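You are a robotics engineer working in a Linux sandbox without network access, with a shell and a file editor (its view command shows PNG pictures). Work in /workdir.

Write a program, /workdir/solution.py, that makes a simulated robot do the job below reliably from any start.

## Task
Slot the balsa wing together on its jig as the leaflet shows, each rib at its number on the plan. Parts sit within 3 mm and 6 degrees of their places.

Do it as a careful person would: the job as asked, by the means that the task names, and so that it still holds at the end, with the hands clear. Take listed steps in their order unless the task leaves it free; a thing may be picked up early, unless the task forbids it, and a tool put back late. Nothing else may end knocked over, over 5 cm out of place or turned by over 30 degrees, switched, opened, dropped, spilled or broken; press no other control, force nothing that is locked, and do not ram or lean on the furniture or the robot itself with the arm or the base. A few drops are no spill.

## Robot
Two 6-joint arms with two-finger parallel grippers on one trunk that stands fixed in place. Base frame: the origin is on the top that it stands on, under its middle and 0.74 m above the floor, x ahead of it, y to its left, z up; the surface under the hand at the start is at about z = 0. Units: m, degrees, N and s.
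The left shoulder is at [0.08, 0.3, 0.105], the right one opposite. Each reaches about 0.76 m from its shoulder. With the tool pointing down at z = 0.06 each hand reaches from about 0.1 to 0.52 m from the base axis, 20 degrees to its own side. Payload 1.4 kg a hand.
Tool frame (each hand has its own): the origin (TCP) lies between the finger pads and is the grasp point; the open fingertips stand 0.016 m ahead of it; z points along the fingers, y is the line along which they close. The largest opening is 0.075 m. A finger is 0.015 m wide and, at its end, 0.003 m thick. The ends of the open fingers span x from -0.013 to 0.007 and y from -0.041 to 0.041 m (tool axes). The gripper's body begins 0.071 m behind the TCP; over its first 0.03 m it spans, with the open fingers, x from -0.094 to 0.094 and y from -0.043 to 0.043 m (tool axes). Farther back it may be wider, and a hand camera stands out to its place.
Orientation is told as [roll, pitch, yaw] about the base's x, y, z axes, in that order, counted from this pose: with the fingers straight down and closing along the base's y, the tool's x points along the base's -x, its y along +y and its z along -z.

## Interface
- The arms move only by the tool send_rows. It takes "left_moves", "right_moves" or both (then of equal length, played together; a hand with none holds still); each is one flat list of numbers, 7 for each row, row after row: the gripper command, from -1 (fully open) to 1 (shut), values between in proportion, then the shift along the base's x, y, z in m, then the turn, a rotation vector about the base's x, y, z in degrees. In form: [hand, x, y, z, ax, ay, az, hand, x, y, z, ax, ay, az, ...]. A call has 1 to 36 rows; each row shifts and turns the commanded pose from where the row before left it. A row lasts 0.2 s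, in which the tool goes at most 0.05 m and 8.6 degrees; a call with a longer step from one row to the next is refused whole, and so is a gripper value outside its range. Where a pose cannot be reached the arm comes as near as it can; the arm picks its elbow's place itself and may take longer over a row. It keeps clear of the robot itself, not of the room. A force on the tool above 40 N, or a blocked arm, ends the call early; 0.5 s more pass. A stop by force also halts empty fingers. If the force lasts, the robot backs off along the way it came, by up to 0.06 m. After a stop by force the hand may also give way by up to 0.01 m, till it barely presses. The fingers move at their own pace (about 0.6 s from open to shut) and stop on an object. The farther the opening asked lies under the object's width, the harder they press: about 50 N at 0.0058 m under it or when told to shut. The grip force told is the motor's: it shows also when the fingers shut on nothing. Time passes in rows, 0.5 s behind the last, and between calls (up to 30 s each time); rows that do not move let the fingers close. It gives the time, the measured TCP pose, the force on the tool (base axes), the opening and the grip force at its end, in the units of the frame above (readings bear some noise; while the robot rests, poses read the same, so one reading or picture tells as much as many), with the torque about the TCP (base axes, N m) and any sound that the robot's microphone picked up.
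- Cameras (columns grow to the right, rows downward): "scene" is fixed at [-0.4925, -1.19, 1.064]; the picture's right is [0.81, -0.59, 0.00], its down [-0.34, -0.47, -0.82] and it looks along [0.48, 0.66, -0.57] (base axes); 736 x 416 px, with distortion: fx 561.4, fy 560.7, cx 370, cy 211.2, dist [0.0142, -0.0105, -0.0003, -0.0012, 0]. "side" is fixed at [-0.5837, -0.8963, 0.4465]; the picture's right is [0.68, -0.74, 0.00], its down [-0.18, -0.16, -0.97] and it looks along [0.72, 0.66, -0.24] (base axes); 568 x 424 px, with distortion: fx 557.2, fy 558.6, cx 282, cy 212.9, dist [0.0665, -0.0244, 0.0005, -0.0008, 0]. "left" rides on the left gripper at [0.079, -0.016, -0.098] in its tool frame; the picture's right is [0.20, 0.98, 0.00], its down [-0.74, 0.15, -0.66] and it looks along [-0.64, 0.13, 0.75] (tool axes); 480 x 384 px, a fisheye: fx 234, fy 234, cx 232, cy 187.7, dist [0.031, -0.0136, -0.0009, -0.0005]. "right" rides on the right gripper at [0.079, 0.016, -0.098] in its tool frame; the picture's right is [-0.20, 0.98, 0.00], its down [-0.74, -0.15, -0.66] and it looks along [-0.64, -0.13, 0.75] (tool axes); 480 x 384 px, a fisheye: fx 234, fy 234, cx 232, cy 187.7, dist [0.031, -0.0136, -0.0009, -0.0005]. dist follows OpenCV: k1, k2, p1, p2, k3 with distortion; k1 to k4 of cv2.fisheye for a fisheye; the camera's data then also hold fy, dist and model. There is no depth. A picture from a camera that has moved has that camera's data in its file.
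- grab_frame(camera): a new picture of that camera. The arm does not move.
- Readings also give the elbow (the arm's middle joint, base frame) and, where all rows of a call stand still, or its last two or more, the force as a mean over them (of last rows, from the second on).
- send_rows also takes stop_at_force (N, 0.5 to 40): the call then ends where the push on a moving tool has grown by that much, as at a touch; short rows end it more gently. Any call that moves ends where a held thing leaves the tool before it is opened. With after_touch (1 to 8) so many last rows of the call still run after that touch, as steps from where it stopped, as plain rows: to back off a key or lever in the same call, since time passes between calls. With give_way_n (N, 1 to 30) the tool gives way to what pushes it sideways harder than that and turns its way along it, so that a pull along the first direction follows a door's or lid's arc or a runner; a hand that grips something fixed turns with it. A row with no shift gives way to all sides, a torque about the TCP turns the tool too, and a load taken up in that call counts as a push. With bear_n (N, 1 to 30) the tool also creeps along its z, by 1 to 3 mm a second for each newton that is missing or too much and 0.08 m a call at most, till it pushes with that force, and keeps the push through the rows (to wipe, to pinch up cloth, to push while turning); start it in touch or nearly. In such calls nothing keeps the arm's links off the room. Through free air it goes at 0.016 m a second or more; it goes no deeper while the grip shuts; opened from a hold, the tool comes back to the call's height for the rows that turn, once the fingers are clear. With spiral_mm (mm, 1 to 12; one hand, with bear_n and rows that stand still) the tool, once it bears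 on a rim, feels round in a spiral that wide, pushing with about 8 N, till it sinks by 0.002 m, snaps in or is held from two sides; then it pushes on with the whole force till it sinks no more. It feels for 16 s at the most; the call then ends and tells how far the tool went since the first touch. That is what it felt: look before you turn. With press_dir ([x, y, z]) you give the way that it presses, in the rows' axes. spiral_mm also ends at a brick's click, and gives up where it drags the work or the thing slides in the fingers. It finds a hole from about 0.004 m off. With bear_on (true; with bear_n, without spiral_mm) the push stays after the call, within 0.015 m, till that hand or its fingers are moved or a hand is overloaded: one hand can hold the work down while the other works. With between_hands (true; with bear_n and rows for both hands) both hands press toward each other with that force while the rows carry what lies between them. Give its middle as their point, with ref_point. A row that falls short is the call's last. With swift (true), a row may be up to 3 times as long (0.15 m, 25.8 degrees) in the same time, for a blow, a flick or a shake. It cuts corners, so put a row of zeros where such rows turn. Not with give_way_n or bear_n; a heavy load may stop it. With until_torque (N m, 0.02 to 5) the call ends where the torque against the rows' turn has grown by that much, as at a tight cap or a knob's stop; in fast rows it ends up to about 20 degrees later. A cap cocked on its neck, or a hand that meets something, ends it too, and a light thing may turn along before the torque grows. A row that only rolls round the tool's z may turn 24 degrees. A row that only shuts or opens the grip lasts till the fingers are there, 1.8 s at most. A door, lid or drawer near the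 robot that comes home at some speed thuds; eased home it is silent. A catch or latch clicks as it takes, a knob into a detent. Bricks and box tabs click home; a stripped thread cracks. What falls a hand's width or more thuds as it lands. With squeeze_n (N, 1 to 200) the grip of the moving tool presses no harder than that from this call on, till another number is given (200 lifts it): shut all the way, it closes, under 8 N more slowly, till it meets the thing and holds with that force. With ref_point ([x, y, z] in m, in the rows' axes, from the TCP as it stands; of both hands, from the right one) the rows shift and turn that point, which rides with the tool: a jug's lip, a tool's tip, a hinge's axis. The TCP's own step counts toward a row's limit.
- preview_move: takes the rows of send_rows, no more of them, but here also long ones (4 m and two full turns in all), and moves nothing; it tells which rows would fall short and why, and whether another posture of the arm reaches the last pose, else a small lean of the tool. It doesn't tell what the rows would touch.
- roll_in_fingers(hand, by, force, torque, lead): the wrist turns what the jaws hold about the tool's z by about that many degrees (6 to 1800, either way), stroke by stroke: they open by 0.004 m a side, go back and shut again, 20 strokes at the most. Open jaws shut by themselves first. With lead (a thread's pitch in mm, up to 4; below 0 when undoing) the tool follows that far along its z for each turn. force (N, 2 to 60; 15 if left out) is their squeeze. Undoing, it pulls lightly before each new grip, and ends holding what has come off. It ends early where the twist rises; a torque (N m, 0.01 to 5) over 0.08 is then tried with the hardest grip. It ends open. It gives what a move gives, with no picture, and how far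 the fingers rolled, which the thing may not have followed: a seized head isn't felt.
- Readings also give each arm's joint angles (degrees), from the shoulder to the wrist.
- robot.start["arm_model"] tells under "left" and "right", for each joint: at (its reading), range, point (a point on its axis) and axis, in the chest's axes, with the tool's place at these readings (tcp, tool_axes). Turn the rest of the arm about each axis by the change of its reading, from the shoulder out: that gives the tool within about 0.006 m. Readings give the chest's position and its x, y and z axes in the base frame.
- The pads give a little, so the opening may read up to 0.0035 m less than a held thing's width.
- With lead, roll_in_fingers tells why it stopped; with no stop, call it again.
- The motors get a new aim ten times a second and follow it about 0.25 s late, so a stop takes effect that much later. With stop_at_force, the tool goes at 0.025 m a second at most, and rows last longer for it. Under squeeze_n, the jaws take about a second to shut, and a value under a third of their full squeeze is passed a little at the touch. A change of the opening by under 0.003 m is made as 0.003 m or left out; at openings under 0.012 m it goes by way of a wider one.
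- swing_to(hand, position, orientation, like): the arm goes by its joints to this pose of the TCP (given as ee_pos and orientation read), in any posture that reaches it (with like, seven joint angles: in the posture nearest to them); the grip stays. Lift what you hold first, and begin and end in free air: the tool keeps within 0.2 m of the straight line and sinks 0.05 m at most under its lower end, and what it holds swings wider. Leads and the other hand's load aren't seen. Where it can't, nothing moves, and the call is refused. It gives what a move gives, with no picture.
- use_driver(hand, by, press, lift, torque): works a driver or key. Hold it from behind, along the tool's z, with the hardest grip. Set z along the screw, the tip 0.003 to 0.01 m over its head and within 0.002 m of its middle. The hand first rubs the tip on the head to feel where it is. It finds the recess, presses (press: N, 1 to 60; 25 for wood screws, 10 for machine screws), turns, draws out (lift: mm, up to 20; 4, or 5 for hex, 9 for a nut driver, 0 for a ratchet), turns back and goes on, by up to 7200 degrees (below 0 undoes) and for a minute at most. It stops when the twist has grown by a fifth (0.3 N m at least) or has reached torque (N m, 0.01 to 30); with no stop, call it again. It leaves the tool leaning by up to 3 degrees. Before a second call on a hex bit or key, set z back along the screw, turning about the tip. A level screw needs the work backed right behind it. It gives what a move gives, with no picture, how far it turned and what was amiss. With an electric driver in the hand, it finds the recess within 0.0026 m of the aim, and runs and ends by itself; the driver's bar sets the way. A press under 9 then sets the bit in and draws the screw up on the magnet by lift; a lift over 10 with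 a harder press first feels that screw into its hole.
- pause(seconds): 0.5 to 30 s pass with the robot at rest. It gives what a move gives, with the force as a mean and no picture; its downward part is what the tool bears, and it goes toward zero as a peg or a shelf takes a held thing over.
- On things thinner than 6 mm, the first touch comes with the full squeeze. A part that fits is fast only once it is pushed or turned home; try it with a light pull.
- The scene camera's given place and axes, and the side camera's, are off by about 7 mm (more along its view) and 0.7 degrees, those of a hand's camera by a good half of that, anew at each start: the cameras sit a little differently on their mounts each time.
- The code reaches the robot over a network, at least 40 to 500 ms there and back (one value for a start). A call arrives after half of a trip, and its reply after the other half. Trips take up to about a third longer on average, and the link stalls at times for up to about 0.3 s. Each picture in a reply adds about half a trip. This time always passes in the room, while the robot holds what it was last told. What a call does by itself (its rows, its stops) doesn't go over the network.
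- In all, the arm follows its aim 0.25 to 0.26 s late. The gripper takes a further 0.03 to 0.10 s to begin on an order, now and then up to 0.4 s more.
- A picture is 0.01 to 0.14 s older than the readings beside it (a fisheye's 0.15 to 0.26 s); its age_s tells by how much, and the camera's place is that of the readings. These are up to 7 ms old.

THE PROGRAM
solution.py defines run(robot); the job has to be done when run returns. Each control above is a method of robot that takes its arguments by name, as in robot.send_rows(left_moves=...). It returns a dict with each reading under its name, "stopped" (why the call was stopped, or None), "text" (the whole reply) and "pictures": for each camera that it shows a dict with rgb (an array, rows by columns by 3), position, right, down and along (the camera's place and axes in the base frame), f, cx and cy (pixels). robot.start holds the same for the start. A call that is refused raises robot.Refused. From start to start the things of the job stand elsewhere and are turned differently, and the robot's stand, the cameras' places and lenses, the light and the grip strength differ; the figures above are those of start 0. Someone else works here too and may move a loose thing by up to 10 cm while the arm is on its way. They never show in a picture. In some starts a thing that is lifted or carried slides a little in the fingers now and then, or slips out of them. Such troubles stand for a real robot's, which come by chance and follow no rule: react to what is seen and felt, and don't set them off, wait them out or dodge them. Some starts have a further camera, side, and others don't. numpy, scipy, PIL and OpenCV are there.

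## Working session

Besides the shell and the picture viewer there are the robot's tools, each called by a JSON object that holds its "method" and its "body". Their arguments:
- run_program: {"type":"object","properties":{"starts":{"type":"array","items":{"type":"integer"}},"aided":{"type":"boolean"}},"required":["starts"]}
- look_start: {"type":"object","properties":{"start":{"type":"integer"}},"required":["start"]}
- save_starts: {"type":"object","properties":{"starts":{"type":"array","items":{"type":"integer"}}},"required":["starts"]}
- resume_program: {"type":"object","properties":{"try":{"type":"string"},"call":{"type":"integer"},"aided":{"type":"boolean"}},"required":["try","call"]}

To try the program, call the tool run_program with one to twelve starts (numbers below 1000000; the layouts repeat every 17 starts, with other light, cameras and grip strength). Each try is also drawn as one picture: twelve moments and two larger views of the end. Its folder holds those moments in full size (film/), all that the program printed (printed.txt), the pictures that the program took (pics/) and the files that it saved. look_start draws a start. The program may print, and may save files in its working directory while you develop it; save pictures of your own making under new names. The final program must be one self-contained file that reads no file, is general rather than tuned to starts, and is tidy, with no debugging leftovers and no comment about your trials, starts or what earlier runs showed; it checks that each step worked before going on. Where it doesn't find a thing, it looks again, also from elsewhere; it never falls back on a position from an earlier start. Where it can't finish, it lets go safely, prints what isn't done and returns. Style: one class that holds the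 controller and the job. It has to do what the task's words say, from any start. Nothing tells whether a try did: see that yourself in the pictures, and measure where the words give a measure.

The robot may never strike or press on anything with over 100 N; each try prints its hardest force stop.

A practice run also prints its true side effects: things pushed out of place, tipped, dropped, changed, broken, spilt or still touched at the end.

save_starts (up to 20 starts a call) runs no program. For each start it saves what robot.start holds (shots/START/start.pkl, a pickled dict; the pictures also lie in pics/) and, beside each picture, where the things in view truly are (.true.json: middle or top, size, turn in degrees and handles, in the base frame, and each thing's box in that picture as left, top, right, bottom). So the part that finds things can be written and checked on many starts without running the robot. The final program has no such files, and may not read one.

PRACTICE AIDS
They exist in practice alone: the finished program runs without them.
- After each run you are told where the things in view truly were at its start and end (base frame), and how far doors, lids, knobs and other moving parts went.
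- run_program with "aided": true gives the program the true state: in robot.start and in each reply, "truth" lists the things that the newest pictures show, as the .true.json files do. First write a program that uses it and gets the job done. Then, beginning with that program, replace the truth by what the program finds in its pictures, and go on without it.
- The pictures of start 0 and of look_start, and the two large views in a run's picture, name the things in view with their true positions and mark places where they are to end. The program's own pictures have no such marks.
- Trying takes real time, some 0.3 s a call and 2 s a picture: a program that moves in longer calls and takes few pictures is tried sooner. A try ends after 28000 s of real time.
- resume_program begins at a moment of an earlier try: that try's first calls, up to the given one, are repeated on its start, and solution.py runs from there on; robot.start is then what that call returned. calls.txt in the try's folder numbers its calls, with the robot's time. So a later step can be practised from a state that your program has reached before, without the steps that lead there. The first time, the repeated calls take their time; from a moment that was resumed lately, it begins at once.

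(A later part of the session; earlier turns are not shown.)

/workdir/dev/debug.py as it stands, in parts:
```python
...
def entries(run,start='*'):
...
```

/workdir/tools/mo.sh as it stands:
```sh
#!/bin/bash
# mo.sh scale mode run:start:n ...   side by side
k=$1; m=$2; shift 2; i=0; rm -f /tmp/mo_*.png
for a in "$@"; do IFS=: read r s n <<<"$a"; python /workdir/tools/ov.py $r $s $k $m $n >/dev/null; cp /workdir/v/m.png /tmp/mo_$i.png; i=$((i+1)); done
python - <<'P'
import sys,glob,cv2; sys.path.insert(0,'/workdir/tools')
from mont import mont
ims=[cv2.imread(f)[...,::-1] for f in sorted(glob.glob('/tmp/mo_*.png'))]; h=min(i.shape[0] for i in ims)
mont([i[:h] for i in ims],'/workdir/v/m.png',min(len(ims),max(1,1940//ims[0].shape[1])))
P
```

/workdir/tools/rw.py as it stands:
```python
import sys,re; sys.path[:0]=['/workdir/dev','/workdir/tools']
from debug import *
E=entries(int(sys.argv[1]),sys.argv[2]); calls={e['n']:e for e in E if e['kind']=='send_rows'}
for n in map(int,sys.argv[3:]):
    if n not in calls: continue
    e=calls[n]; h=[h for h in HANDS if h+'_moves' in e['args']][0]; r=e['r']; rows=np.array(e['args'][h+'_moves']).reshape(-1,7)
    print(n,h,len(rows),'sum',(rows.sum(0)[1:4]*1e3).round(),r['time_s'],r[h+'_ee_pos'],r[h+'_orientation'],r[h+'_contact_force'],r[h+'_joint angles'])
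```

```bash
cd /workdir && tools/mo.sh 2 ov 16:50:588 16:50:591 16:67:644 16:67:647; python tools/rw.py 16 50 586 587 589 590; python tools/rw.py 16 67 642 643 645 646 682 683; cat src/b_shapes.py | sed -n 1,224p
```

```text
586 right 1 sum [0. 1. 1.] 1299.2 [0.4279, -0.0646, 0.04] [2.6, -10.5, 86.9] [-3.4, -2.5, -1.1] [33.4, 41.2, 0.0, 66.8, 67.9, 80.0, -53.4]
587 right 12 sum [ 0. -0. -0.] 1302.4 [0.4263, -0.0661, 0.0399] [2.8, -10.3, 86.5] [0.7, 0.5, 2.2] [33.4, 40.9, 0.0, 67.4, 67.7, 80.1, -53.0]
589 right 2 sum [  0.  -1. -14.] 1304.5 [0.4278, -0.0669, 0.0293] [2.0, -10.0, 86.6] [0.0, -1.4, 3.3] [33.4, 40.9, 0.0, 69.8, 65.0, 80.8, -53.0]
590 right 12 sum [-0. -0. -0.] 1307.7 [0.4272, -0.065, 0.0263] [2.8, -10.2, 86.5] [-0.5, -0.4, 0.8] [33.4, 41.5, 0.0, 69.3, 65.2, 80.2, -53.0]
642 right 1 sum [1. 1. 2.] 1526.8 [0.426, -0.0663, 0.0376] [3.3, -10.3, 86.5] [-1.8, -1.1, -1.2] [33.3, 41.3, 0.0, 67.2, 68.0, 79.8, -53.2]
643 right 12 sum [-0.  0. -0.] 1530.2 [0.4265, -0.0663, 0.039] [3.0, -10.2, 86.5] [-0.7, -0.6, 0.3] [33.3, 41.2, 0.0, 67.1, 68.1, 80.1, -53.1]
645 right 2 sum [  0.   0. -13.] 1532.5 [0.4288, -0.0675, 0.0294] [2.1, -9.9, 86.6] [1.7, 2.3, 3.8] [33.3, 41.2, 0.0, 69.3, 65.3, 80.8, -53.1]
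646 right 12 sum [-0.  0. -0.] 1535.8 [0.4301, -0.0672, 0.0287] [1.9, -9.9, 86.9] [-4.3, -3.1, 2.6] [33.3, 41.3, 0.0, 69.2, 65.1, 80.9, -53.4]
682 right 2 sum [  1.  -0. -13.] 1630.6 [0.4307, -0.0648, 0.0252] [3.1, -10.0, 86.0] [-1.2, -0.6, 1.9] [33.2, 42.8, 0.0, 67.4, 66.2, 80.2, -52.8]
683 right 12 sum [-0. -0. -0.] 1634.0 [0.4332, -0.0639, 0.0239] [2.5, -10.4, 86.2] [-5.4, -2.4, -0.7] [33.1, 42.9, 0.0, 67.6, 65.3, 80.2, -52.9]
# ------------------------------------------------------------------ shapes

COLOURS = dict(mat=(0.50, 0.50, 0.50), paper=(1.0, 1.0, 1.0), board=(0.45, 0.30, 0.20),
               blue=(0.27, 0.46, 0.72), steel=(0.68, 0.68, 0.66), rack=(0.30, 0.30, 0.31),
               balsa=(1.05, 0.90, 0.62), ply=(0.98, 0.74, 0.48), beech=(0.95, 0.72, 0.45),
               walnut=(0.60, 0.39, 0.28), cedar=(0.86, 0.49, 0.33), finger=(0.26, 0.26, 0.26))
BOARD = 12
REAR = 46
SWEEP = 0.1125
STATIONS = range(160, -161, -40)
POSTS = (140, -100)
PINS = [(94.85 + SWEEP * y, y) for y in (100, -140)]
FINGERTIP = 16 * MM


def ring(u, v, radius, count):
    return [(u + radius * np.cos(a), v + radius * np.sin(a)) for a in np.arange(count) * 2 * np.pi / count]


def notch(at, half, rim, floor, chamfer=1.5):
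    """A chamfered notch of an outline; half is negative where the outline runs backward."""
    wide, knee = half + np.sign(half) * chamfer, rim + np.sign(floor - rim) * chamfer
    return [(at - wide, rim), (at - half, knee), (at - half, floor),
            (at + half, floor), (at + half, knee), (at + wide, rim)]


def loft(colour, *pairs):
    """A solid between two loops; further pairs of loops are holes through it."""
    return Record(colour=colour, sides=colour, pairs=pairs)


def prism(colour, axis, span, *loops):
    return loft(colour, *[[np.insert(np.array(loop, float), axis, end, 1) for end in span] for loop in loops])


def box(colour, x, y, z):
    return prism(colour, 2, z, [(x[0], y[0]), (x[1], y[0]), (x[1], y[1]), (x[0], y[1])])


def make_shape(solids, lines=()):
    """Faces, edges and sample points of solids. Lines (start, end, half spacing) are printed on the first one."""
    loops, colours, edges = [], [], []
    for solid in solids:
        cap, hull = len(loops), ConvexHull(np.vstack(solid.pairs[0])).equations
        for hole, pair in enumerate(solid.pairs):
            low, high = np.array(pair, float) * MM
            if (np.cross(low, np.roll(low, -1, 0)).sum(0) @ (high - low).mean(0) > 0) == bool(hole):
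                low, high = low[::-1], high[::-1]
            if not hole:
                loops += [low[::-1], high]
                colours += [COLOURS[solid.colour]] * 2
            first = len(loops)
            for i in range(len(low)):
                loops.append(np.array([low[i - 1], low[i], high[i], high[i - 1]]))
                recess = -(hull @ [*loops[-1].mean(0) / MM, 1]).max()
                colours.append(np.multiply(COLOURS[solid.sides], max(1 - 0.11 * recess, 0.55)))
                edges += [(low[i - 1], low[i], (cap, first + i), 0), (high[i - 1], high[i], (cap + 1, first + i), 0),
                          (low[i], high[i], (first + i, first + (i + 1) % len(low)), 0)]
    edges += [(np.array(a) * MM, np.array(b) * MM, (1, 1), half * MM) for a, b, half in lines]
    starts, ends, faces, halves = map(np.array, zip(*edges))
    normals = np.array([unit(np.cross(p - p[0], np.roll(p, -1, 0) - p[0]).sum(0)) for p in loops])
    runs, lengths, printed = ends - starts, norm(ends - starts), faces[:, 0] == faces[:, 1]
    shape = Record(loops=loops, normals=normals, centres=np.array([p.mean(0) for p in loops]), corners=starts,
                   middle=(starts.min(0) + starts.max(0)) / 2, colours=np.array(colours))

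    counts = np.ceil(lengths / (6 * MM)).astype(int) * ~printed
    edge, index = spread(counts)
    share = ((index[:, None] + [0, 1]) / counts[edge, None])[..., None]
    shape.pieces, shape.piece_faces = starts[edge, None] * (1 - share) + ends[edge, None] * share, faces[edge]

    counts = np.ceil(lengths / np.where(lengths > 30 * MM, 4 * MM, 2 * MM) - 0.3).astype(int).clip(1)
    edge, index = spread(counts)
    along = runs[edge] / (counts[edge, None] + 0.4)
    shape.sample_faces = faces[edge]
    shape.sharp = ((normals[faces[:, 0]] * normals[faces[:, 1]]).sum(1) < 0.85)[edge]
    shape.samples = dict(point=starts[edge] + along * (index[:, None] + 0.7), along=along, printed=printed[edge],
                         across=np.cross(unit(along), [0, 0, 1]) * halves[edge, None],
                         stretch=edge * 20 + index // 10)
    return shape


def jig_shape():
    board = box("paper", (-59.75, 135.35), (-211.5, 191.7), (0, BOARD))
    board.sides = "board"
    solids = [board, box("blue", (-37.9, 61.9), (168.7, 179.8), (BOARD, BOARD + 22)),
              box("blue", (2, 27.9), (-202.9, -194.8), (BOARD, BOARD + 5.9))]
    for y, (x, gap) in product(POSTS, ((0, 2.8), (REAR, 2.3))):
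        post = ((gap, 0), (9, 0), (9, 8.1), (gap + 1.5, 8.1), (gap, 6.6))
        solids.append(box("steel", (x - gap, x + gap), (y - 1.5, y + 1.5), (BOARD, BOARD + 3.5)))
        solids += [prism("blue", 1, (y - 5, y + 5), [(x + side * u, BOARD + v) for u, v in post]) for side in (-1, 1)]
    for pin in PINS:
        rings = [[(*p, BOARD + z) for p in ring(*pin, radius, 12)] for z, radius in ((0, 2.5), (9, 2.5), (11, 1.5))]
        solids += [loft("steel", rings[:2]), loft("steel", rings[1:])]
    lines = [((-37, y, BOARD), (86 + SWEEP * y, y, BOARD), 1.55) for y in STATIONS[:-1]]
    lines += [((x, 167, BOARD), (x, -160, BOARD), half) for x, half in ((0, 2.55), (REAR, 2.05), (-31.28, 4.05))]
    lines += [((x + 160 * SWEEP, 160, BOARD), (x - 160 * SWEEP, -160, BOARD), 0) for x in (81.84, 104.02)]
    return make_shape(solids, lines)


def rib_rack_shape():
    ends = [-149] + [33 * slot + side for slot in range(-4, 5) for side in (-1.9, 1.9)] + [149]
    rails = [box("blue", (x - 4.7, x + 4.7), y, (6, 13.5)) for x in (-20, 60) for y in zip(ends[::2], ends[1::2])]
    return make_shape([box("rack", (-38, 71.5), (-148.5, 148.5), (0, 6))] + rails)


def stick_rack_shape():
    solids = [box("rack", (74, 94), (-97.2, 87.2), (0, 3.6))]
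    for y in (95, -105):
        solids.append(box("rack", (-13.8, 182), (y - 7.8, y + 7.8), (0, 12)))
        for (x, gap), side in product(((0, 3), (32, 2.5), (64, 4.5), (98, 3.5)), (-1, 1)):
            solids.append(box("blue", (x + side * gap, x + side * (gap + 5.6)), (y - 5.8, y + 5.8), (12, 15.6)))
    return make_shape(solids)


def spar_shape(colour, width, height, floor):
    outline = [(-175, 0)] + [p for y in sorted(POSTS) for p in notch(y, 1.8, 0, 4)] + [(168, 0), (168, height)]
    outline += [p for y in STATIONS for p in notch(y, -1.75, height, floor)] + [(-175, height)]
    return make_shape([prism(colour, 0, (-width / 2, width / 2), outline)])


def trailing_edge_shape():
    outline = [(104, -162), (104, 168), (81.85, 168)]
    for y in STATIONS:
        outline += [(81.85, y + 2.2), (87.75, y + 2.2), (87.75, max(y - 2.2, -161.9)), (81.85, y - 2.2)]
    outline = [(x + SWEEP * y, y) for x, y in outline[:-1]]
    flat = inverse(TRAILING_EDGE)[:2]
    loops = [np.array(loop) @ flat[:, :2].T + flat[:, 3] / MM for loop in [outline] + [ring(*p, 2.8, 8) for p in PINS]]
    return make_shape([prism("balsa", 2, (0, 7.1), *loops)])


def rib_tail(number):
    return 109.5 - 4.5 * number


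def rib_shape(number):
    tail = rib_tail(number)
    outline = [(-38, 4.5), (-35, 0)] + notch(0, 2.8, 0, 7.2) + notch(REAR, 2.4, 0, 5.8) + [(tail, 0)]
    outline += [(tail * share, z) for share, z in ((1, 7), (0.8, 12.2), (0.6, 16.7), (0.4, 20.5), (0.2, 23.2))]
    outline += notch(0, -3.35, 24, 16.3, 1.7)
    outline += [(-12, 22.7), (-20, 19.7), (-26.9, 15), (-26.9, 3.3), (-35.5, 3.3), (-35.5, 8), (-38, 8)]
    return make_shape([prism("ply", 1, (-1.5, 1.5), outline, ring(-14.7, 9.9, 3.3, 8), ring(33.9, 9.9, 3.3, 8))])


def tip_shape():
    outline = [(-36.5, 15)]
    for x, half in ((0, 3), (REAR, 2.5)):
        outline += [(x - half, 15), (x - half, 1.9), (x + half, 1.9), (x + half, 15)]
    outline += [(85, 15), (83.5, 10.5), (78, -0.3), (60.1, -10.2), (36.8, -15.2), (12.4, -16.2), (-9.9, -13.3),
                (-24.9, -6.4), (-34.7, 4.6)]
    return make_shape([prism("balsa", 2, (0, 16), outline)])


def finger_shape(side):
    """One finger in the tool's axes, with the gripper shut."""
    stations = ((16, -5.9, -0.1, 2.92), (-11.1, -29.3, 0.63, 7.72), (-53.3, -68.7, 3.73, 25.4), (-61, -90, 3.73, 25.4))
    loops = [[(x, side * y, z) for x, y in ((6.5, inner), (6.5, outer), (far, outer), (far, inner))]
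             for z, far, inner, outer in stations]
    return make_shape([loft("finger", pair) for pair in zip(loops, loops[1:])])


TRAILING_EDGE = shift(93 * MM) @ turn(yaw=-np.arctan(SWEEP) / DEG)
STICKS = ("main spar", "rear spar", "trailing edge", "dowel", "top spar")
RIBS = tuple(f"rib {number}" for number in range(1, 10))
ORDER = STICKS[:3] + RIBS + ("tip block",) + STICKS[3:]
RIB_SLOTS = [shift(0, 33 * MM * slot, 6 * MM) for slot in range(-4, 5)]
STICK_BERTHS = [shift(x * MM, y * MM, 12 * MM) for x, y in ((0, 0), (32, 0), (150.4, -5.1), (64, -8), (98, -8))]
RACKS = {"stick rack": dict(zip(STICKS, STICK_BERTHS)), "rib rack": dict(zip(RIBS, RIB_SLOTS))}


def make_part(shape, seat, width, holds, way, plain=False):
    """A part with its seat on the jig, the ways to hold it and the way into its seat.

    It is pinched across its width at one of the holds (best first), each a place along it and the fingertips' height
    above its foot. The way lists its poses in the seat's axes, beginning in free air. A plain stick goes in either
    way round, and only the root stop tells its place lengthwise.
    """
    size = np.ptp(shape.corners, axis=0)
    along, grips, costs = int(size.argmax()), [], []
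    for (place, height), flip, pitch in product(holds, (0, 180), range(-40, 41, 10)):
        tip = np.eye(3)[along] * place + [0, 0, height + 8 * abs(np.sin(pitch * DEG)) * (height < 6)]
        grips.append(pose(tip * MM) @ turn(0, pitch, flip - 90 * along) @ DOWN @ shift(3 * MM, 0, -FINGERTIP))
        costs.append(25 * ((place - holds[0][0]) * MM / size.max()) ** 2 + (pitch / 20) ** 2)
    return Record(shape=shape, seat=shift(z=BOARD * MM) @ seat, width=width * MM, length=size.max(), along=along,
                  across=1 - along, grips=np.array(grips), costs=np.array(costs), way=way, plain=plain)


def make_parts():
    def way(*places):
        return [shift(0, y * MM, z * MM) for y, z in places]

    def bays(height):
        return [(y, height) for y in (-20, 20, -60, 60)]

    dowel = make_shape([prism("beech", 1, (-162, 168), ring(0, 4, 3.97, 16))])
    top_spar = make_shape([box("cedar", (-2.95, 2.95), (-162, 168), (0, 8))])
    past_stop = way((-5, 16), (1, 11), (0.8, 3), (0, 0))
    heel_first = [frame @ shift(0.5 * MM, -16.2 * MM) @ turn(roll=17) @ shift(y=16.2 * MM)
                  for frame in way((-0.5, 17), (0.6, 7), (1.2, 0))]
    nose_first = [shift(z=z * MM) @ turn(pitch=pitch) for z, pitch in ((19, -1.5), (4, -1.5), (0, 0))]
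    root_first = [shift(x * MM, y * MM, z * MM) @ turn(roll=roll)
                  for x, y, z, roll in ((-0.7, -4, 24, -3), (-0.7, -4, 18, -3), (-0.7, 4, 13, -3), (0, 3, 0, 0))]
    parts = {
        "main spar": make_part(spar_shape("walnut", 5, 14.1, 7.1), shift(), 5, bays(4), past_stop),
        "rear spar": make_part(spar_shape("balsa", 4, 11.1, 5.5), shift(REAR * MM), 4, bays(3), past_stop),
        "trailing edge": make_part(trailing_edge_shape(), TRAILING_EDGE, 22, bays(1.8), way((0, 16), (0, 0))),
        "tip block": make_part(tip_shape(), shift(y=-178 * MM), 31, [(21, 9)], heel_first),
        "dowel": make_part(dowel, shift(-31.25 * MM, 0, 3.3 * MM), 8, bays(0), root_first, plain=True),
        "top spar": make_part(top_spar, shift(z=16.3 * MM), 6, bays(1), way((-4, 14), (-3.5, 0)), plain=True)}
    for number, (name, y) in enumerate(zip(RIBS, STATIONS), 1):
        holds = [(21, 10), (rib_tail(number) - 30, 6)]
        parts[name] = make_part(rib_shape(number), shift(y=y * MM), 3, holds[:1 + (number == 1)], nose_first)
    return parts


def part_doubt(part, millimetres, degrees):
    """Like doubt, about a part's middle, with the axes named in this order: along the part, across it, up."""
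    order, middle = [part.along, part.across, 2], adjoint(shift(*part.shape.middle))
    return middle @ doubt(np.array(millimetres)[order], np.array(degrees)[order]) @ middle.T


def about_middle(shape, change):
    return shift(*shape.middle) @ change @ shift(*-shape.middle)
```

View /workdir/v/m.png

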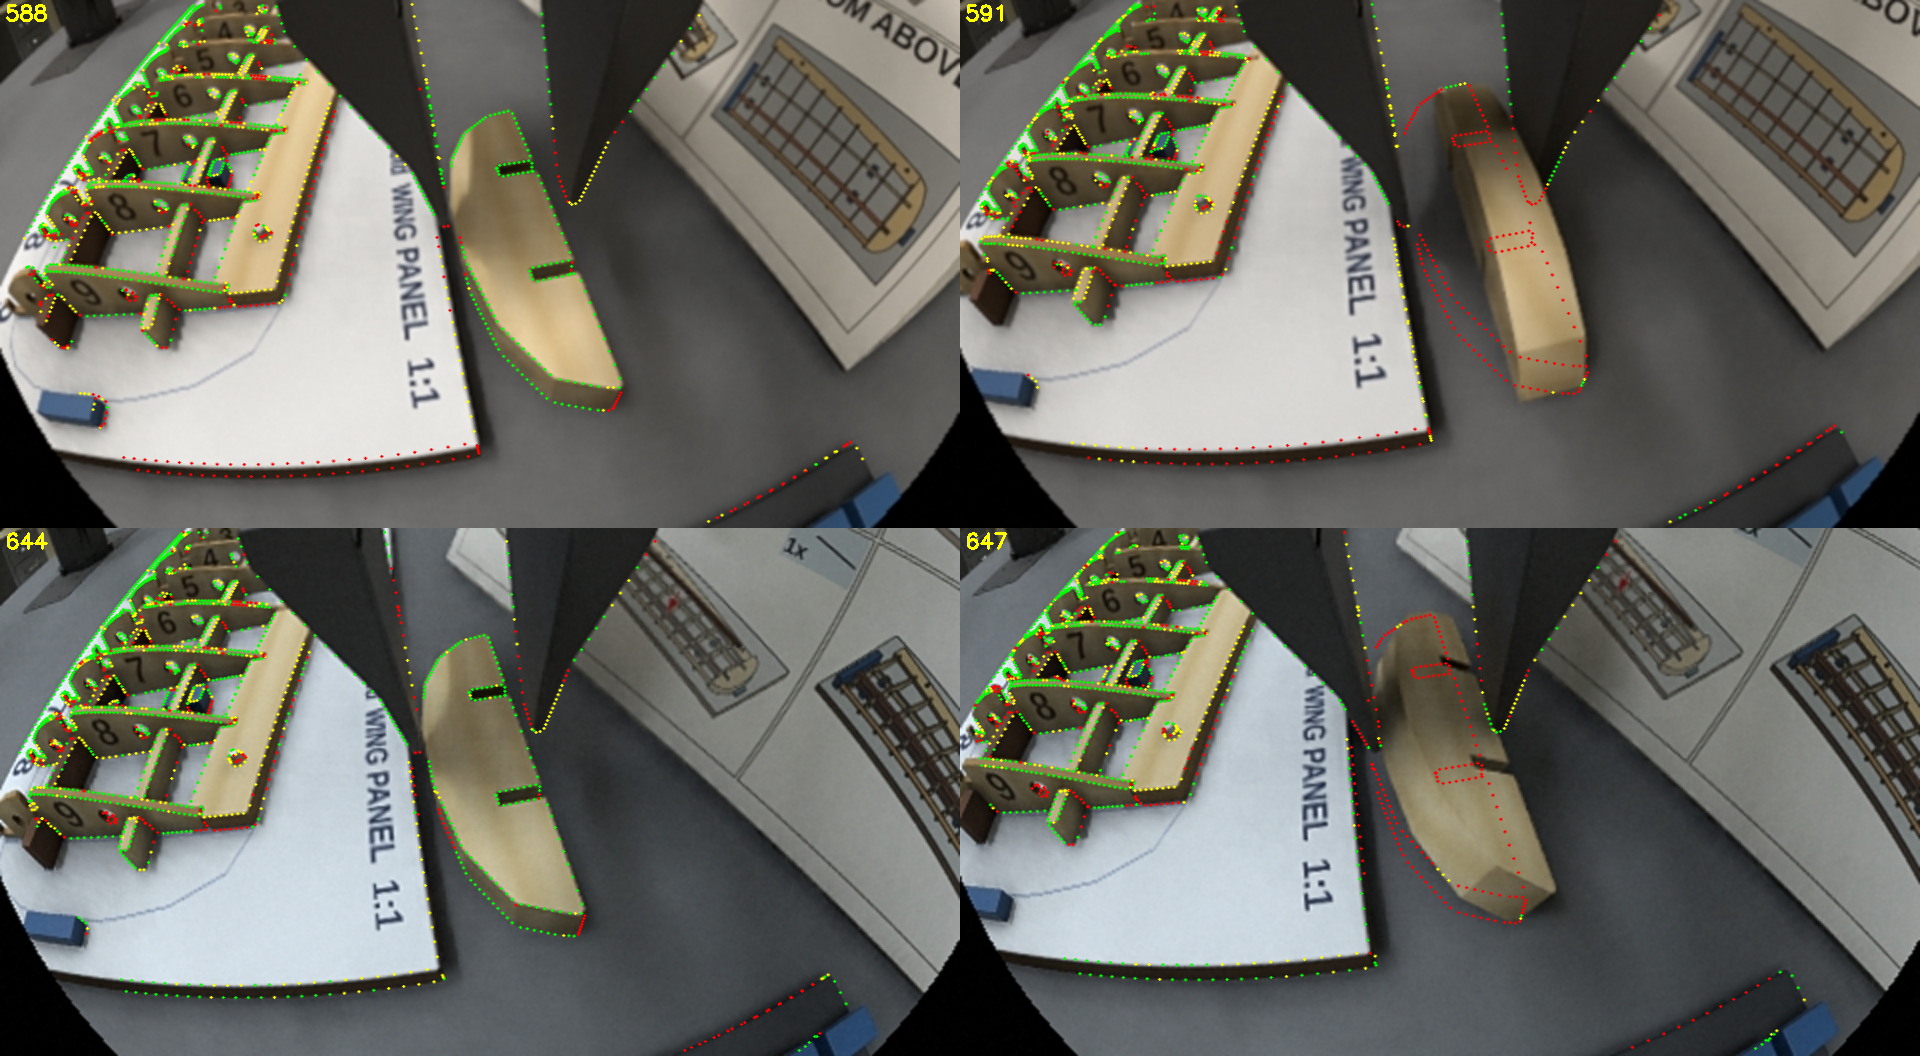

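```bash
cd /workdir && cat tools/rw.py; cat dev/debug.py | head -150
```

```text
import sys,re; sys.path[:0]=['/workdir/dev','/workdir/tools']
from debug import *
E=entries(int(sys.argv[1]),sys.argv[2]); calls={e['n']:e for e in E if e['kind']=='send_rows'}
for n in map(int,sys.argv[3:]):
    if n not in calls: continue
    e=calls[n]; h=[h for h in HANDS if h+'_moves' in e['args']][0]; r=e['r']; rows=np.array(e['args'][h+'_moves']).reshape(-1,7)
    print(n,h,len(rows),'sum',(rows.sum(0)[1:4]*1e3).round(),r['time_s'],r[h+'_ee_pos'],r[h+'_orientation'],r[h+'_contact_force'],r[h+'_joint angles'])
"""Development wrapper: logs, snapshots, truth comparison."""
import os; os.environ['OMP_NUM_THREADS']='1'; os.environ['OPENBLAS_NUM_THREADS']='1'
import sys,pickle,copy,time,traceback,glob
import numpy as np, cv2
cv2.setNumThreads(1)
try:
    from threadpoolctl import threadpool_limits; threadpool_limits(1)
except Exception: pass
import wing
from wing import *
np.set_printoptions(precision=2,suppress=True,linewidth=220,legacy='1.25')
STATIC=('robot','parts','shapes','fingers','fine_grid','coarse_grid','out','hull','troubles')
import __main__
if not hasattr(__main__,'Refused'): __main__.Refused=ValueError
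def mmdeg(s): return np.asarray(s)/np.repeat([MM,DEG],3)
class Tap:
    def __init__(s,r): s.r=r; s.start=r.start; s.Refused=r.Refused; s.n=0; s.truth={}; s.f=open('log.pkl','wb'); s.note('start',{},r.start)
    def note(s,k,a,r):
        for t in r.get('truth') or []: s.truth[t['name']]=t
        r=dict(r)
        if k!='start' and r.get('pictures'): r['pictures']={c:{**p,'rgb':None} for c,p in r['pictures'].items()}
        s.dump(dict(kind=k,n=s.n,args=a,r=r))
    def dump(s,e): pickle.dump(e,s.f); s.f.flush()
    def __getattr__(s,k):
        def f(**a):
            s.n+=1; r=getattr(s.r,k)(**a); s.note(k,a,r); return r
        return f
def snapshot(b):
    d={k:v for k,v in b.__dict__.items() if k not in STATIC and k not in('arms','views')}
    d['reading']={k:v for k,v in d['reading'].items() if k!='pictures'}
    d['arms']={h:{k:v for k,v in a.__dict__.items() if k!='lens'} for h,a in b.arms.items()}
    d['blur']={h:getattr(a.lens,'blur',None) for h,a in b.arms.items()}
    return copy.deepcopy(d)
def restore(b,d):
    d=copy.deepcopy(d)
    for h,a in d.pop('arms').items(): b.arms[h].__dict__.update(a)
    for h,x in d.pop('blur').items():
        if x: b.arms[h].lens.blur=x
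    b.__dict__.update(d)
def entries(run,start='*'):
    d=glob.glob(f'/workdir/runs/{run:03d}_start{start}')[0]; out=[]
    with open(d+'/log.pkl','rb') as f:
        while True:
            try: e=pickle.load(f)
            except Exception: break
            e['dir']=d; out.append(e)
    files=sorted((f for f in glob.glob(d+'/pics/*.png') if not os.path.basename(f).startswith('000_')),key=lambda f:int(os.path.basename(f).split('_')[0]))
    g=[e for e in out if e['kind']=='grab_frame']
    for e,f in zip(g,files[len(files)-len(g):] if len(files)>=len(g) else files): e['file']=f
    return out
def withpic(e):
    r=dict(e['r'])
    if e['kind']=='grab_frame':
        c=e['args']['camera']; r['pictures']={c:{**r['pictures'][c],'rgb':cv2.imread(e['file'])[...,::-1].copy()}}
    return r
class Replay:
    Refused=ValueError
    def __init__(s,run,start='*'): s.E=entries(run,start); s.start=s.E[0]['r']; s.calls={e['n']:e for e in s.E if e['kind'] not in('start','snap')}; s.snaps={e['n']:e['d'] for e in s.E if e['kind']=='snap'}; s.n=0; s.truth={}
    def dump(s,e): pass
    def __getattr__(s,k):
        def f(**a):
            s.n+=1
            if s.n not in s.calls or s.calls[s.n]['kind']!=k: raise EOFError(f'replay diverged at {s.n} {k}')
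            r=withpic(s.calls[s.n])
            for t in r.get('truth') or []: s.truth[t['name']]=t
            return r
        return f
NUM='one two three four five six seven eight nine'.split()
TRUE={'main spar':'main spar','rear spar':'rear spar','trailing edge':'trailing edge strip','dowel':'leading edge dowel','top spar':'top spar','tip block':'wing tip block',**{f'rib {i+1}':f'number {n} rib' for i,n in enumerate(NUM)}}
def short(n): return ''.join(w[:2] for w in n.split())
class Dbg(WingBuilder):
    out=None
    def say(s,*a): print(f'[{s.robot.n}]',*a,file=s.out or sys.stdout,flush=True)
    def look(s,hand,*a,**k):
        s.robot.dump(dict(kind='snap',n=s.robot.n,d=snapshot(s)))
        v=super().look(hand,*a,**k)
        s.say('  look',hand[0],' '.join(f"{short(n)}:{f.match*100:.0f}/{f.size:.0f}"+(f"s{f.surprise:.0f}" if f.surprise>3 else '')+('' if f.good else '!') for n,f in v.fits.items() if f))
        return v
    def vs_truth(s,name):
        t=s.robot.truth.get(TRUE[name])
        if not t or name not in s.things: return None
        c=s.shapes[name].corners; return (apply(s.where(name),(c.min(0)+c.max(0))/2)-t['centre'])/MM
    def truly(s,name):
        t=s.robot.truth.get(TRUE[name])
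        if not t: return None
        c=apply(s.parts[name].seat,s.shapes[name].corners); y=-0.0105+0.1*(s.where('jig')[1,3]>0.04)
        return (np.array(t['centre'])-(c.min(0)+c.max(0))/2-[0.271,y,0])/MM,t['yaw'],t['tilt'],t['foot_top_z']
def overlay(b,v,rgb,k=2,trial=()):
    d=b.sketch(v,trial); L=cv2.resize(d.labels.astype(np.float32),None,fx=k/2,fy=k/2,interpolation=cv2.INTER_NEAREST)
    im=cv2.resize(np.ascontiguousarray(rgb[:v.lens.rows]),None,fx=k,fy=k,interpolation=cv2.INTER_CUBIC)
    for n in d.placed:
        m=edge_marks(v,d,n,v.lens.inside if n in b.fingers else v.clear)
        if not m: continue
        T=d.placed[n][1]; off,q,_=edge_candidates(v,m,T,2); h=(q/(1+(off/.7)**2)**2).max(1)
        for p,x in zip(in_picture(v.lens,m,T)[0],h): cv2.circle(im,tuple(int(a) for a in((p+.5)*k-.5)*16),7*k,(0,255,0) if x>.5 else (255,255,0) if x>.15 else (255,0,0),-1,cv2.LINE_AA,4)
    return np.ascontiguousarray(im[::-1,::-1])
def go(robot,job=None,resume=None,cls=Dbg):
    t=time.process_time(); w=time.time()
    if resume:
        old=Replay(*resume[:2]); now=robot.start
        class P:
            start=old.start; Refused=robot.Refused
            def __getattr__(s,k): return getattr(robot,k)
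        b=cls(Tap(P())); restore(b,old.snaps[resume[2]]); b.robot.n=resume[2]
    else: b=cls(Tap(robot))
    b.out=open('dbg.txt','w')
    try: (job or cls.run)(b)
    except Exception as e: print("EXC",repr(e)); traceback.print_exc(file=b.out)
    b.robot.dump(dict(kind='snap',n=b.robot.n,d=snapshot(b)))
    print('calls',b.robot.n,'sim',b.reading['time_s'],'cpu',round(time.process_time()-t),'wall',round(time.time()-w)); b.out.close()
def at(run,start,n,R=None):
    """The builder just before the look that is call n, and that look."""
    R=R or Replay(run,start); b=Dbg(R); restore(b,R.snaps[n-1]); R.n=n-1; e=R.calls[n]; h=e['args']['camera']
    return b,h,withpic(e)['pictures'][h]['rgb']
```

```bash
cd /workdir && cat > /tmp/a.py <<'E'
import sys; sys.path[:0]=['/workdir/dev','/workdir/tools']
from debug import *
for run,st,a,b in ((16,'50',579,596),(16,'67',635,655),(16,'67',672,692)):
    for e in entries(run,st):
        if e['kind'] in('send_rows','grab_frame') and a<=e['n']<=b:
            r=e['r']; t=[t for t in r.get('truth') or [] if 'tip' in t['name']]
            g=e['args'].get('right_moves',[None])[0]
            print(e['n'],e['kind'][:4],None if g is None else round((1-g)/2*75,1),r.get('right_finger_gap'),r.get('right_finger_force'),r.get('right_ee_pos'),[(x['centre'],x['tilt']) for x in t] if e['kind']=='grab_frame' else '')
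    print()
E
python /tmp/a.py
```

```text
579 send 34.0 0.0355 0.0 [0.4291, -0.066, 0.0662] 
580 send 34.0 0.0355 0.0 [0.4279, -0.0668, 0.0664] 
581 send 34.0 0.0355 0.1 [0.4268, -0.0669, 0.0665] 
582 grab None None None None [([0.428, -0.057, 0.008], 0)]
583 send 34.0 0.0355 0.0 [0.424, -0.0694, 0.038] 
584 send 34.0 0.0355 0.1 [0.4259, -0.0667, 0.0376] 
585 grab None None None None [([0.428, -0.057, 0.008], 0)]
586 send 34.0 0.0355 0.1 [0.4279, -0.0646, 0.04] 
587 send 34.0 0.0355 0.0 [0.4263, -0.0661, 0.0399] 
588 grab None None None None [([0.428, -0.057, 0.008], 0)]
589 send 34.0 0.0357 1.1 [0.4278, -0.0669, 0.0293] 
590 send 34.0 0.0355 0.1 [0.4272, -0.065, 0.0263] 
591 grab None None None None [([0.438, -0.056, 0.016], 90)]
592 send 34.0 0.0355 0.1 [0.4272, -0.065, 0.0262] 
593 send 34.0 0.0355 0.0 [0.4281, -0.0656, 0.065] 
594 send 34.0 0.0355 0.1 [0.4045, -0.0636, 0.0805] 
595 send 34.0 0.0355 0.0 [0.404, -0.0642, 0.0827] 
596 send 34.0 0.0355 0.0 [0.2019, -0.4202, 0.1308] 

635 send 34.0 0.0332 0.1 [0.4281, -0.0665, 0.0679] 
636 send 34.0 0.0332 0.1 [0.4275, -0.0661, 0.0683] 
637 send 34.0 0.0332 0.1 [0.4281, -0.0638, 0.0698] 
638 grab None None None None [([0.428, -0.057, 0.008], 0)]
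639 send 34.0 0.0332 0.0 [0.4218, -0.0678, 0.0366] 
640 send 34.0 0.0332 0.2 [0.425, -0.0672, 0.0361] 
641 grab None None None None [([0.428, -0.057, 0.008], 0)]
642 send 34.0 0.0332 0.1 [0.426, -0.0663, 0.0376] 
643 send 34.0 0.0332 0.1 [0.4265, -0.0663, 0.039] 
644 grab None None None None [([0.428, -0.057, 0.008], 0)]
645 send 34.0 0.0332 0.8 [0.4288, -0.0675, 0.0294] 
646 send 34.0 0.0334 1.0 [0.4301, -0.0672, 0.0287] 
647 grab None None None None [([0.434, -0.057, 0.015], 29)]
648 send 34.0 0.0334 1.0 [0.4301, -0.0671, 0.0287] 
649 send 34.0 0.0332 0.0 [0.4292, -0.0656, 0.0623] 
650 send 34.0 0.0332 0.1 [0.4017, -0.0636, 0.0785] 
651 send 34.0 0.0332 0.1 [0.4005, -0.0626, 0.08] 
652 send 34.0 0.0332 0.0 [0.2057, -0.4197, 0.1302] 
653 send None 0.0332 0.0 [0.2056, -0.4198, 0.1307] 
654 grab None None None None [([0.433, -0.056, 0.008], 0)]
655 send None 0.0332 0.0 [0.2057, -0.42, 0.1308] 

672 send 39.0 0.0394 0.1 [0.4314, -0.0658, 0.0687] 
673 send 39.0 0.0394 0.1 [0.4314, -0.0657, 0.0687] 
674 send 39.0 0.0394 0.1 [0.4307, -0.0653, 0.0688] 
675 grab None None None None [([0.433, -0.056, 0.008], 0)]
676 send 39.0 0.0394 0.1 [0.4285, -0.0671, 0.0377] 
677 send 39.0 0.0394 0.1 [0.4295, -0.0658, 0.0345] 
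678 grab None None None None [([0.433, -0.056, 0.008], 0)]
679 send 39.0 0.0394 0.0 [0.429, -0.0669, 0.0342] 
680 send 39.0 0.0394 0.0 [0.4303, -0.0655, 0.0357] 
681 grab None None None None [([0.433, -0.056, 0.008], 0)]
682 send 39.0 0.0394 0.1 [0.4307, -0.0648, 0.0252] 
683 send 39.0 0.0394 0.0 [0.4332, -0.0639, 0.0239] 
684 grab None None None None [([0.433, -0.056, 0.008], 0)]
685 send 39.0 0.0394 0.1 [0.4304, -0.0665, 0.0212] 
686 send 39.0 0.0394 0.1 [0.4307, -0.0663, 0.0221] 
687 grab None None None None [([0.433, -0.056, 0.008], 0)]
688 send 32.5 0.0323 0.1 [0.4305, -0.0662, 0.022] 
689 send 0.0 0.0306 16.6 [0.4306, -0.0663, 0.022] 
690 send 0.0 0.0306 15.9 [0.4306, -0.0651, 0.0398] 
691 send 0.0 0.0306 15.9 [0.4302, -0.0668, 0.0739] 
692 send 0.0 0.0306 16.3 [0.2737, -0.2219, 0.0758] 
```

```bash
cd /workdir && grep -l "left the tool" runs/*/dbg.txt | while read f; do echo $f; grep -B12 -m1 "left the tool" $f | grep -E "plan|gap|TROUBLE|held" | cut -c1-140; done; ls runs | sed 's/_.*//' | uniq -c | tr '\n' ' '; echo; grep -h "  held" runs/01[3-6]*/dbg.txt | wc -l;  for f in runs/01[2-6]*/dbg.txt; do awk -v f=$f '/ plan /{p=$3" "$4} /  held /{s=$0; gsub(/[\[\]]/," ",s); split(s,a," "); if (a[3]^2+a[4]^2+a[5]^2>12) print f,p,$0}' $f; done | cut -c1-140
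```

```text
runs/015_start27/dbg.txt
[540] plan tip block right grip 2 cant 0 2.7 direct 2.7 None
[551]    gap 30.599999999999998
[554] TROUBLE the right arm stopped: stopped in row 14 (right hand): the held thing left the tool; the commanded pose is now the measured on
runs/016_start41/dbg.txt
[712] plan top spar left grip 4 fetch [0 0] 0.0 direct 0.0 None
[721]    gap 5.3
[724] TROUBLE the left arm stopped: stopped in row 6 (left hand): the held thing left the tool; the commanded pose is now the measured one
      1 002       1 003       3 004       1 005       2 006       2 007       1 008       6 009       1 010       3 011       8 012       2 013      10 014      12 015      12 016 
573
runs/012_start11/dbg.txt rib 1 [209]    held [ 2.47  0.19 -3.11  0.19 -6.53  0.04]
runs/014_start12/dbg.txt tip block [458]    held [ 2.62  0.94  2.84  0.4  -0.45 -1.14]
runs/014_start2/dbg.txt tip block [596]    held [  4.93   0.5   -1.82  -0.36 -19.08  -0.47]
runs/016_start44/dbg.txt tip block [553]    held [-4.4   0.47 -2.83 -0.55  1.   -0.31]
runs/016_start45/dbg.txt tip block [467]    held [-3.08  0.46  3.4   0.17  0.79 -0.06]
```

```bash
cd /workdir && cat src/c_vision.py | sed -n '/^def bare_spots/,$p'; grep -n "^def " src/a_geometry.py src/c_vision.py | cut -d: -f3 | tr '\n' ' '; cat tools/t24.py tools/ed.py
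```

```text
def bare_spots(view, drawing, name):
    """For each pixel at which a part is drawn: whether the picture shows no wood there."""
    wooden = (covered(drawing, [name]) > 0.7) & (drawing.light[..., 0] > 2 * drawing.light[..., 2])
    return ~grown((view.traits[..., 0] > 0.5) | (view.light.max(2) < 2), 1)[wooden & view.clear]


def fit_wood(views, shape, frame, covariance):
    """Shift and turn a shape till it lies, in all views, within wood that nothing else explains."""
    random, step, scatter = np.random.default_rng(0), np.zeros(6), np.eye(6)
    points, root = random.permutation(shape.samples["point"])[:200], np.linalg.cholesky(covariance)
    maps = [cv2.GaussianBlur(np.where(view.clear & ~view.explained, 2 * view.traits[..., 0] - 1, -0.2), (0, 0), 1.5)
            for view in views]
    for _ in range(14):
        tries = random.multivariate_normal(step, scatter, 200)
        steps = (tries @ root.T)[:, None]
        clouds = apply(frame, points + steps[..., :3] + np.cross(steps[..., 3:], points))
        scores = sum(lookup(wood, project(view.lens, apply(inverse(view.camera), clouds))).mean(1)
                     for wood, view in zip(maps, views))
        best = tries[np.argsort(0.01 * norm(tries) ** 2 - scores)[:30]]
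        step, scatter = best.mean(0), (best - step).T @ (best - step) / len(best)
    return nudged(frame, root @ step)


def visibility(lens, clear, camera, shape, frame):
    """How well a camera sees a shape: all of it, from near by and from its side."""
    frame = inverse(camera) @ frame
    points = apply(frame, shape.samples["point"][::5])
    side = abs(unit(apply(frame, shape.middle)) @ frame[:3, np.ptp(shape.corners, axis=0)[:2].argmin()])
    return lookup(clear, project(lens, points)).mean() ** 3 * (0.4 + min(side, 0.55)) / norm(points).mean()


# --------------------------------------------------------------- top views

def make_grid(x, y, cell):
    places = np.stack(np.meshgrid(np.arange(*x, cell), np.arange(*y, cell)), -1)
    return Record(places=places, origin=places[0, 0], cell=cell)


def from_above(placed, grid):
    """The height and the colour of the topmost face over each cell."""
    faces = [(apply(frame, loop), colour) for shape, frame in placed
             for loop, colour, rise in zip(shape.loops, shape.colours, shape.normals @ frame[2, :3]) if rise > 0.3]
    chart = np.full(grid.places.shape[:2] + (4,), (0, *COLOURS["mat"]), np.float32)
    for loop, colour in sorted(faces, key=lambda face: face[0][:, 2].max()):
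        corners = np.round((loop[:, :2] - grid.origin) / grid.cell * 16).astype(np.int32)
        cv2.fillPoly(chart, [corners], (loop[:, 2].max(), *colour), shift=4)
    return chart[..., 0].copy(), chart[..., 1:]


def mosaic(views, grid, heights):
    """The traits that the views show at these heights over the grid, and where any was seen that isn't known wood."""
    points = np.dstack([grid.places, heights])
    total, weight = np.zeros(heights.shape + (3,), np.float32), np.zeros(heights.shape, np.float32)
    for view in views:
        seen = apply(inverse(view.camera), points)
        pixels = project(view.lens, seen)
        steep = (view.camera[2, 3] - heights) / norm(seen)
        trust = lookup(view.clear & ~view.explained, pixels) * (steep > 0.4) * steep ** 4
        total += lookup(view.traits, pixels) * trust[..., None]
        weight += trust
    return total / (weight[..., None] + 1e-9), (weight > 0).astype(np.float32)


def likely_places(placed, chart, known, grid, channels, count):
    """The level poses at which these shapes explain a mosaic better than chance does, best first."""
    half = int(max(norm(apply(frame, shape.corners)[:, :2]).max() for shape, frame in placed) / grid.cell) + 8
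    span = (-(half + 1 / 3) * grid.cell, (half + 0.5) * grid.cell)
    heights, colours = from_above(placed, make_grid(span, span, grid.cell / 3))
    model = cv2.GaussianBlur(traits(np.log(colours[..., 0] / colours[..., 2]), -np.log(colours).mean(2)), (0, 0), 2)
    model, near = (1.5 * model[1::3, 1::3, channels]).clip(0, 1), grown(heights > 0, 12)[1::3, 1::3, None]
    kernels = np.dstack([2 * (model - 0.15), (0.15 ** 2 - model ** 2).sum(2)]) * near
    layers = cv2.split(np.dstack([chart[..., channels] * known[..., None], known]))
    found = []
    for yaw in np.arange(0, 360, 2 if half * grid.cell > 0.15 else 5):
        turned = cv2.warpAffine(kernels, cv2.getRotationMatrix2D((half, half), -yaw, 1), kernels.shape[:2])
        scores = sum(cv2.filter2D(layer, -1, kernel, borderType=cv2.BORDER_CONSTANT)
                     for layer, kernel in zip(layers, cv2.split(turned)))
        for _ in range(3):
            cell = np.unravel_index(scores.argmax(), scores.shape)
            found.append((scores[cell], shift(*grid.places[cell]) @ turn(yaw=yaw)))
            scores[norm(grid.places - grid.places[cell]) < 0.03] = 0
    best = []
    for score, frame in sorted(found, key=lambda item: -item[0]):
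        steps = [own_step(frame, other) for other in best]
        if score > 0 and len(best) < count and all(norm(s[:3]) > 0.03 or norm(s[3:]) > 30 * DEG for s in steps):
            best.append(frame)
    return best


def norm(vectors) def unit(vectors) def skew(v) def pose(place=(0, 0, 0), axes=np.eye(3)) def pose_from_axes(place, axes) def shift(x=0.0, y=0.0, z=0.0) def turn(roll=0.0, pitch=0.0, yaw=0.0) def spin(axis, angle) def levelled(frame) def inverse(frame) def apply(frame, points) def nudged(frame, step) def own_step(old, new) def moved(frame, step) def base_step(old, new) def adjoint(frame) def doubt(millimetres, degrees) def spread(counts) def make_chain(start, hand) def forward(chain, joints) def backward(chain, tools) def rows_for(steps, speed) def within_reach(chain, tools) def camera_pose(picture) def make_lens(picture) def project(lens, points) def rays(lens, pixels) def density(light) def lookup(image, pixels, scale=1) def resample(image, pixels) def halved(image) def grown(mask, reach) def traits(warmth, dimness) def blur_of(grey) def make_view(picture, lens) def draw(view, placed, up) def covered(drawing, names) def chosen(marks, which) def joined(placed_marks) def in_picture(lens, marks, frame) def profiles(image, pixels, runs, normals, reach) def edge_marks(view, drawing, name, clear) def edge_candidates(view, marks, frame, reach) def rough_fit(view, marks, frame, root) def fit_edges(view, marks, frame, covariance) def slide_scores(view, marks, frame, slides) def bare_spots(view, drawing, name) def fit_wood(views, shape, frame, covariance) def visibility(lens, clear, camera, shape, frame) def make_grid(x, y, cell) def from_above(placed, grid) def mosaic(views, grid, heights) def likely_places(placed, chart, known, grid, channels, count) import sys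,re,io; sys.path[:0]=['/workdir/dev','/workdir/tools']
from debug import *
for a in sys.argv[1:]:
    run,st,n0,n1,name=a.split(':')
    R=Replay(int(run),st); N=[n for n in range(int(n0),int(n1)+1) if R.calls[n]['kind']=='grab_frame']; views=[]
    for n in N:
        b,h,_=at(0,0,n,R); b.out=io.StringIO(); views.append(b.look(h))
    b.out=io.StringIO(); t=time.process_time(); ok=b.spot(name,views); T=R.truth[TRUE[name]]
    L=sorted((l for l in b.out.getvalue().splitlines() if 'slide' not in l),key=lambda l:-float(l.split(name)[1].split()[0]))
    print(a,ok,b.vs_truth(name),ok and Rotation.from_matrix(b.where(name)[:3,:3]).as_euler('xyz',True),T['yaw'],T['tilt'],round(time.process_time()-t),*L[:4],sep='\n   ')
import re
def sub(path,old,new,count=1):
    s=open(path).read(); assert s.count(old)>=1,('missing',old[:70]); assert count!=1 or s.count(old)==1,('multiple',old[:70])
    open(path,'w').write(s.replace(old,new))
def defn(path,name,new):
    """Replace a function or method (empty text deletes it)."""
    s=open(path).read(); m=re.search(r'^( *)def '+name+r'\(',s,re.M); assert m,name
    ind=len(m.group(1)); e=re.search(r'\n\n+(?= {0,%d}\S)'%ind,s[m.start():]); end=m.start()+e.start() if e else len(s.rstrip())
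    if not new.strip(): s=s[:m.start()]+s[m.start()+e.end():]
    else: s=s[:m.start()]+new.strip('\n')+s[end:]
    open(path,'w').write(s)
A,B,C,D=['/workdir/src/'+n for n in('a_geometry.py','b_shapes.py','c_vision.py','d_builder.py')]
```

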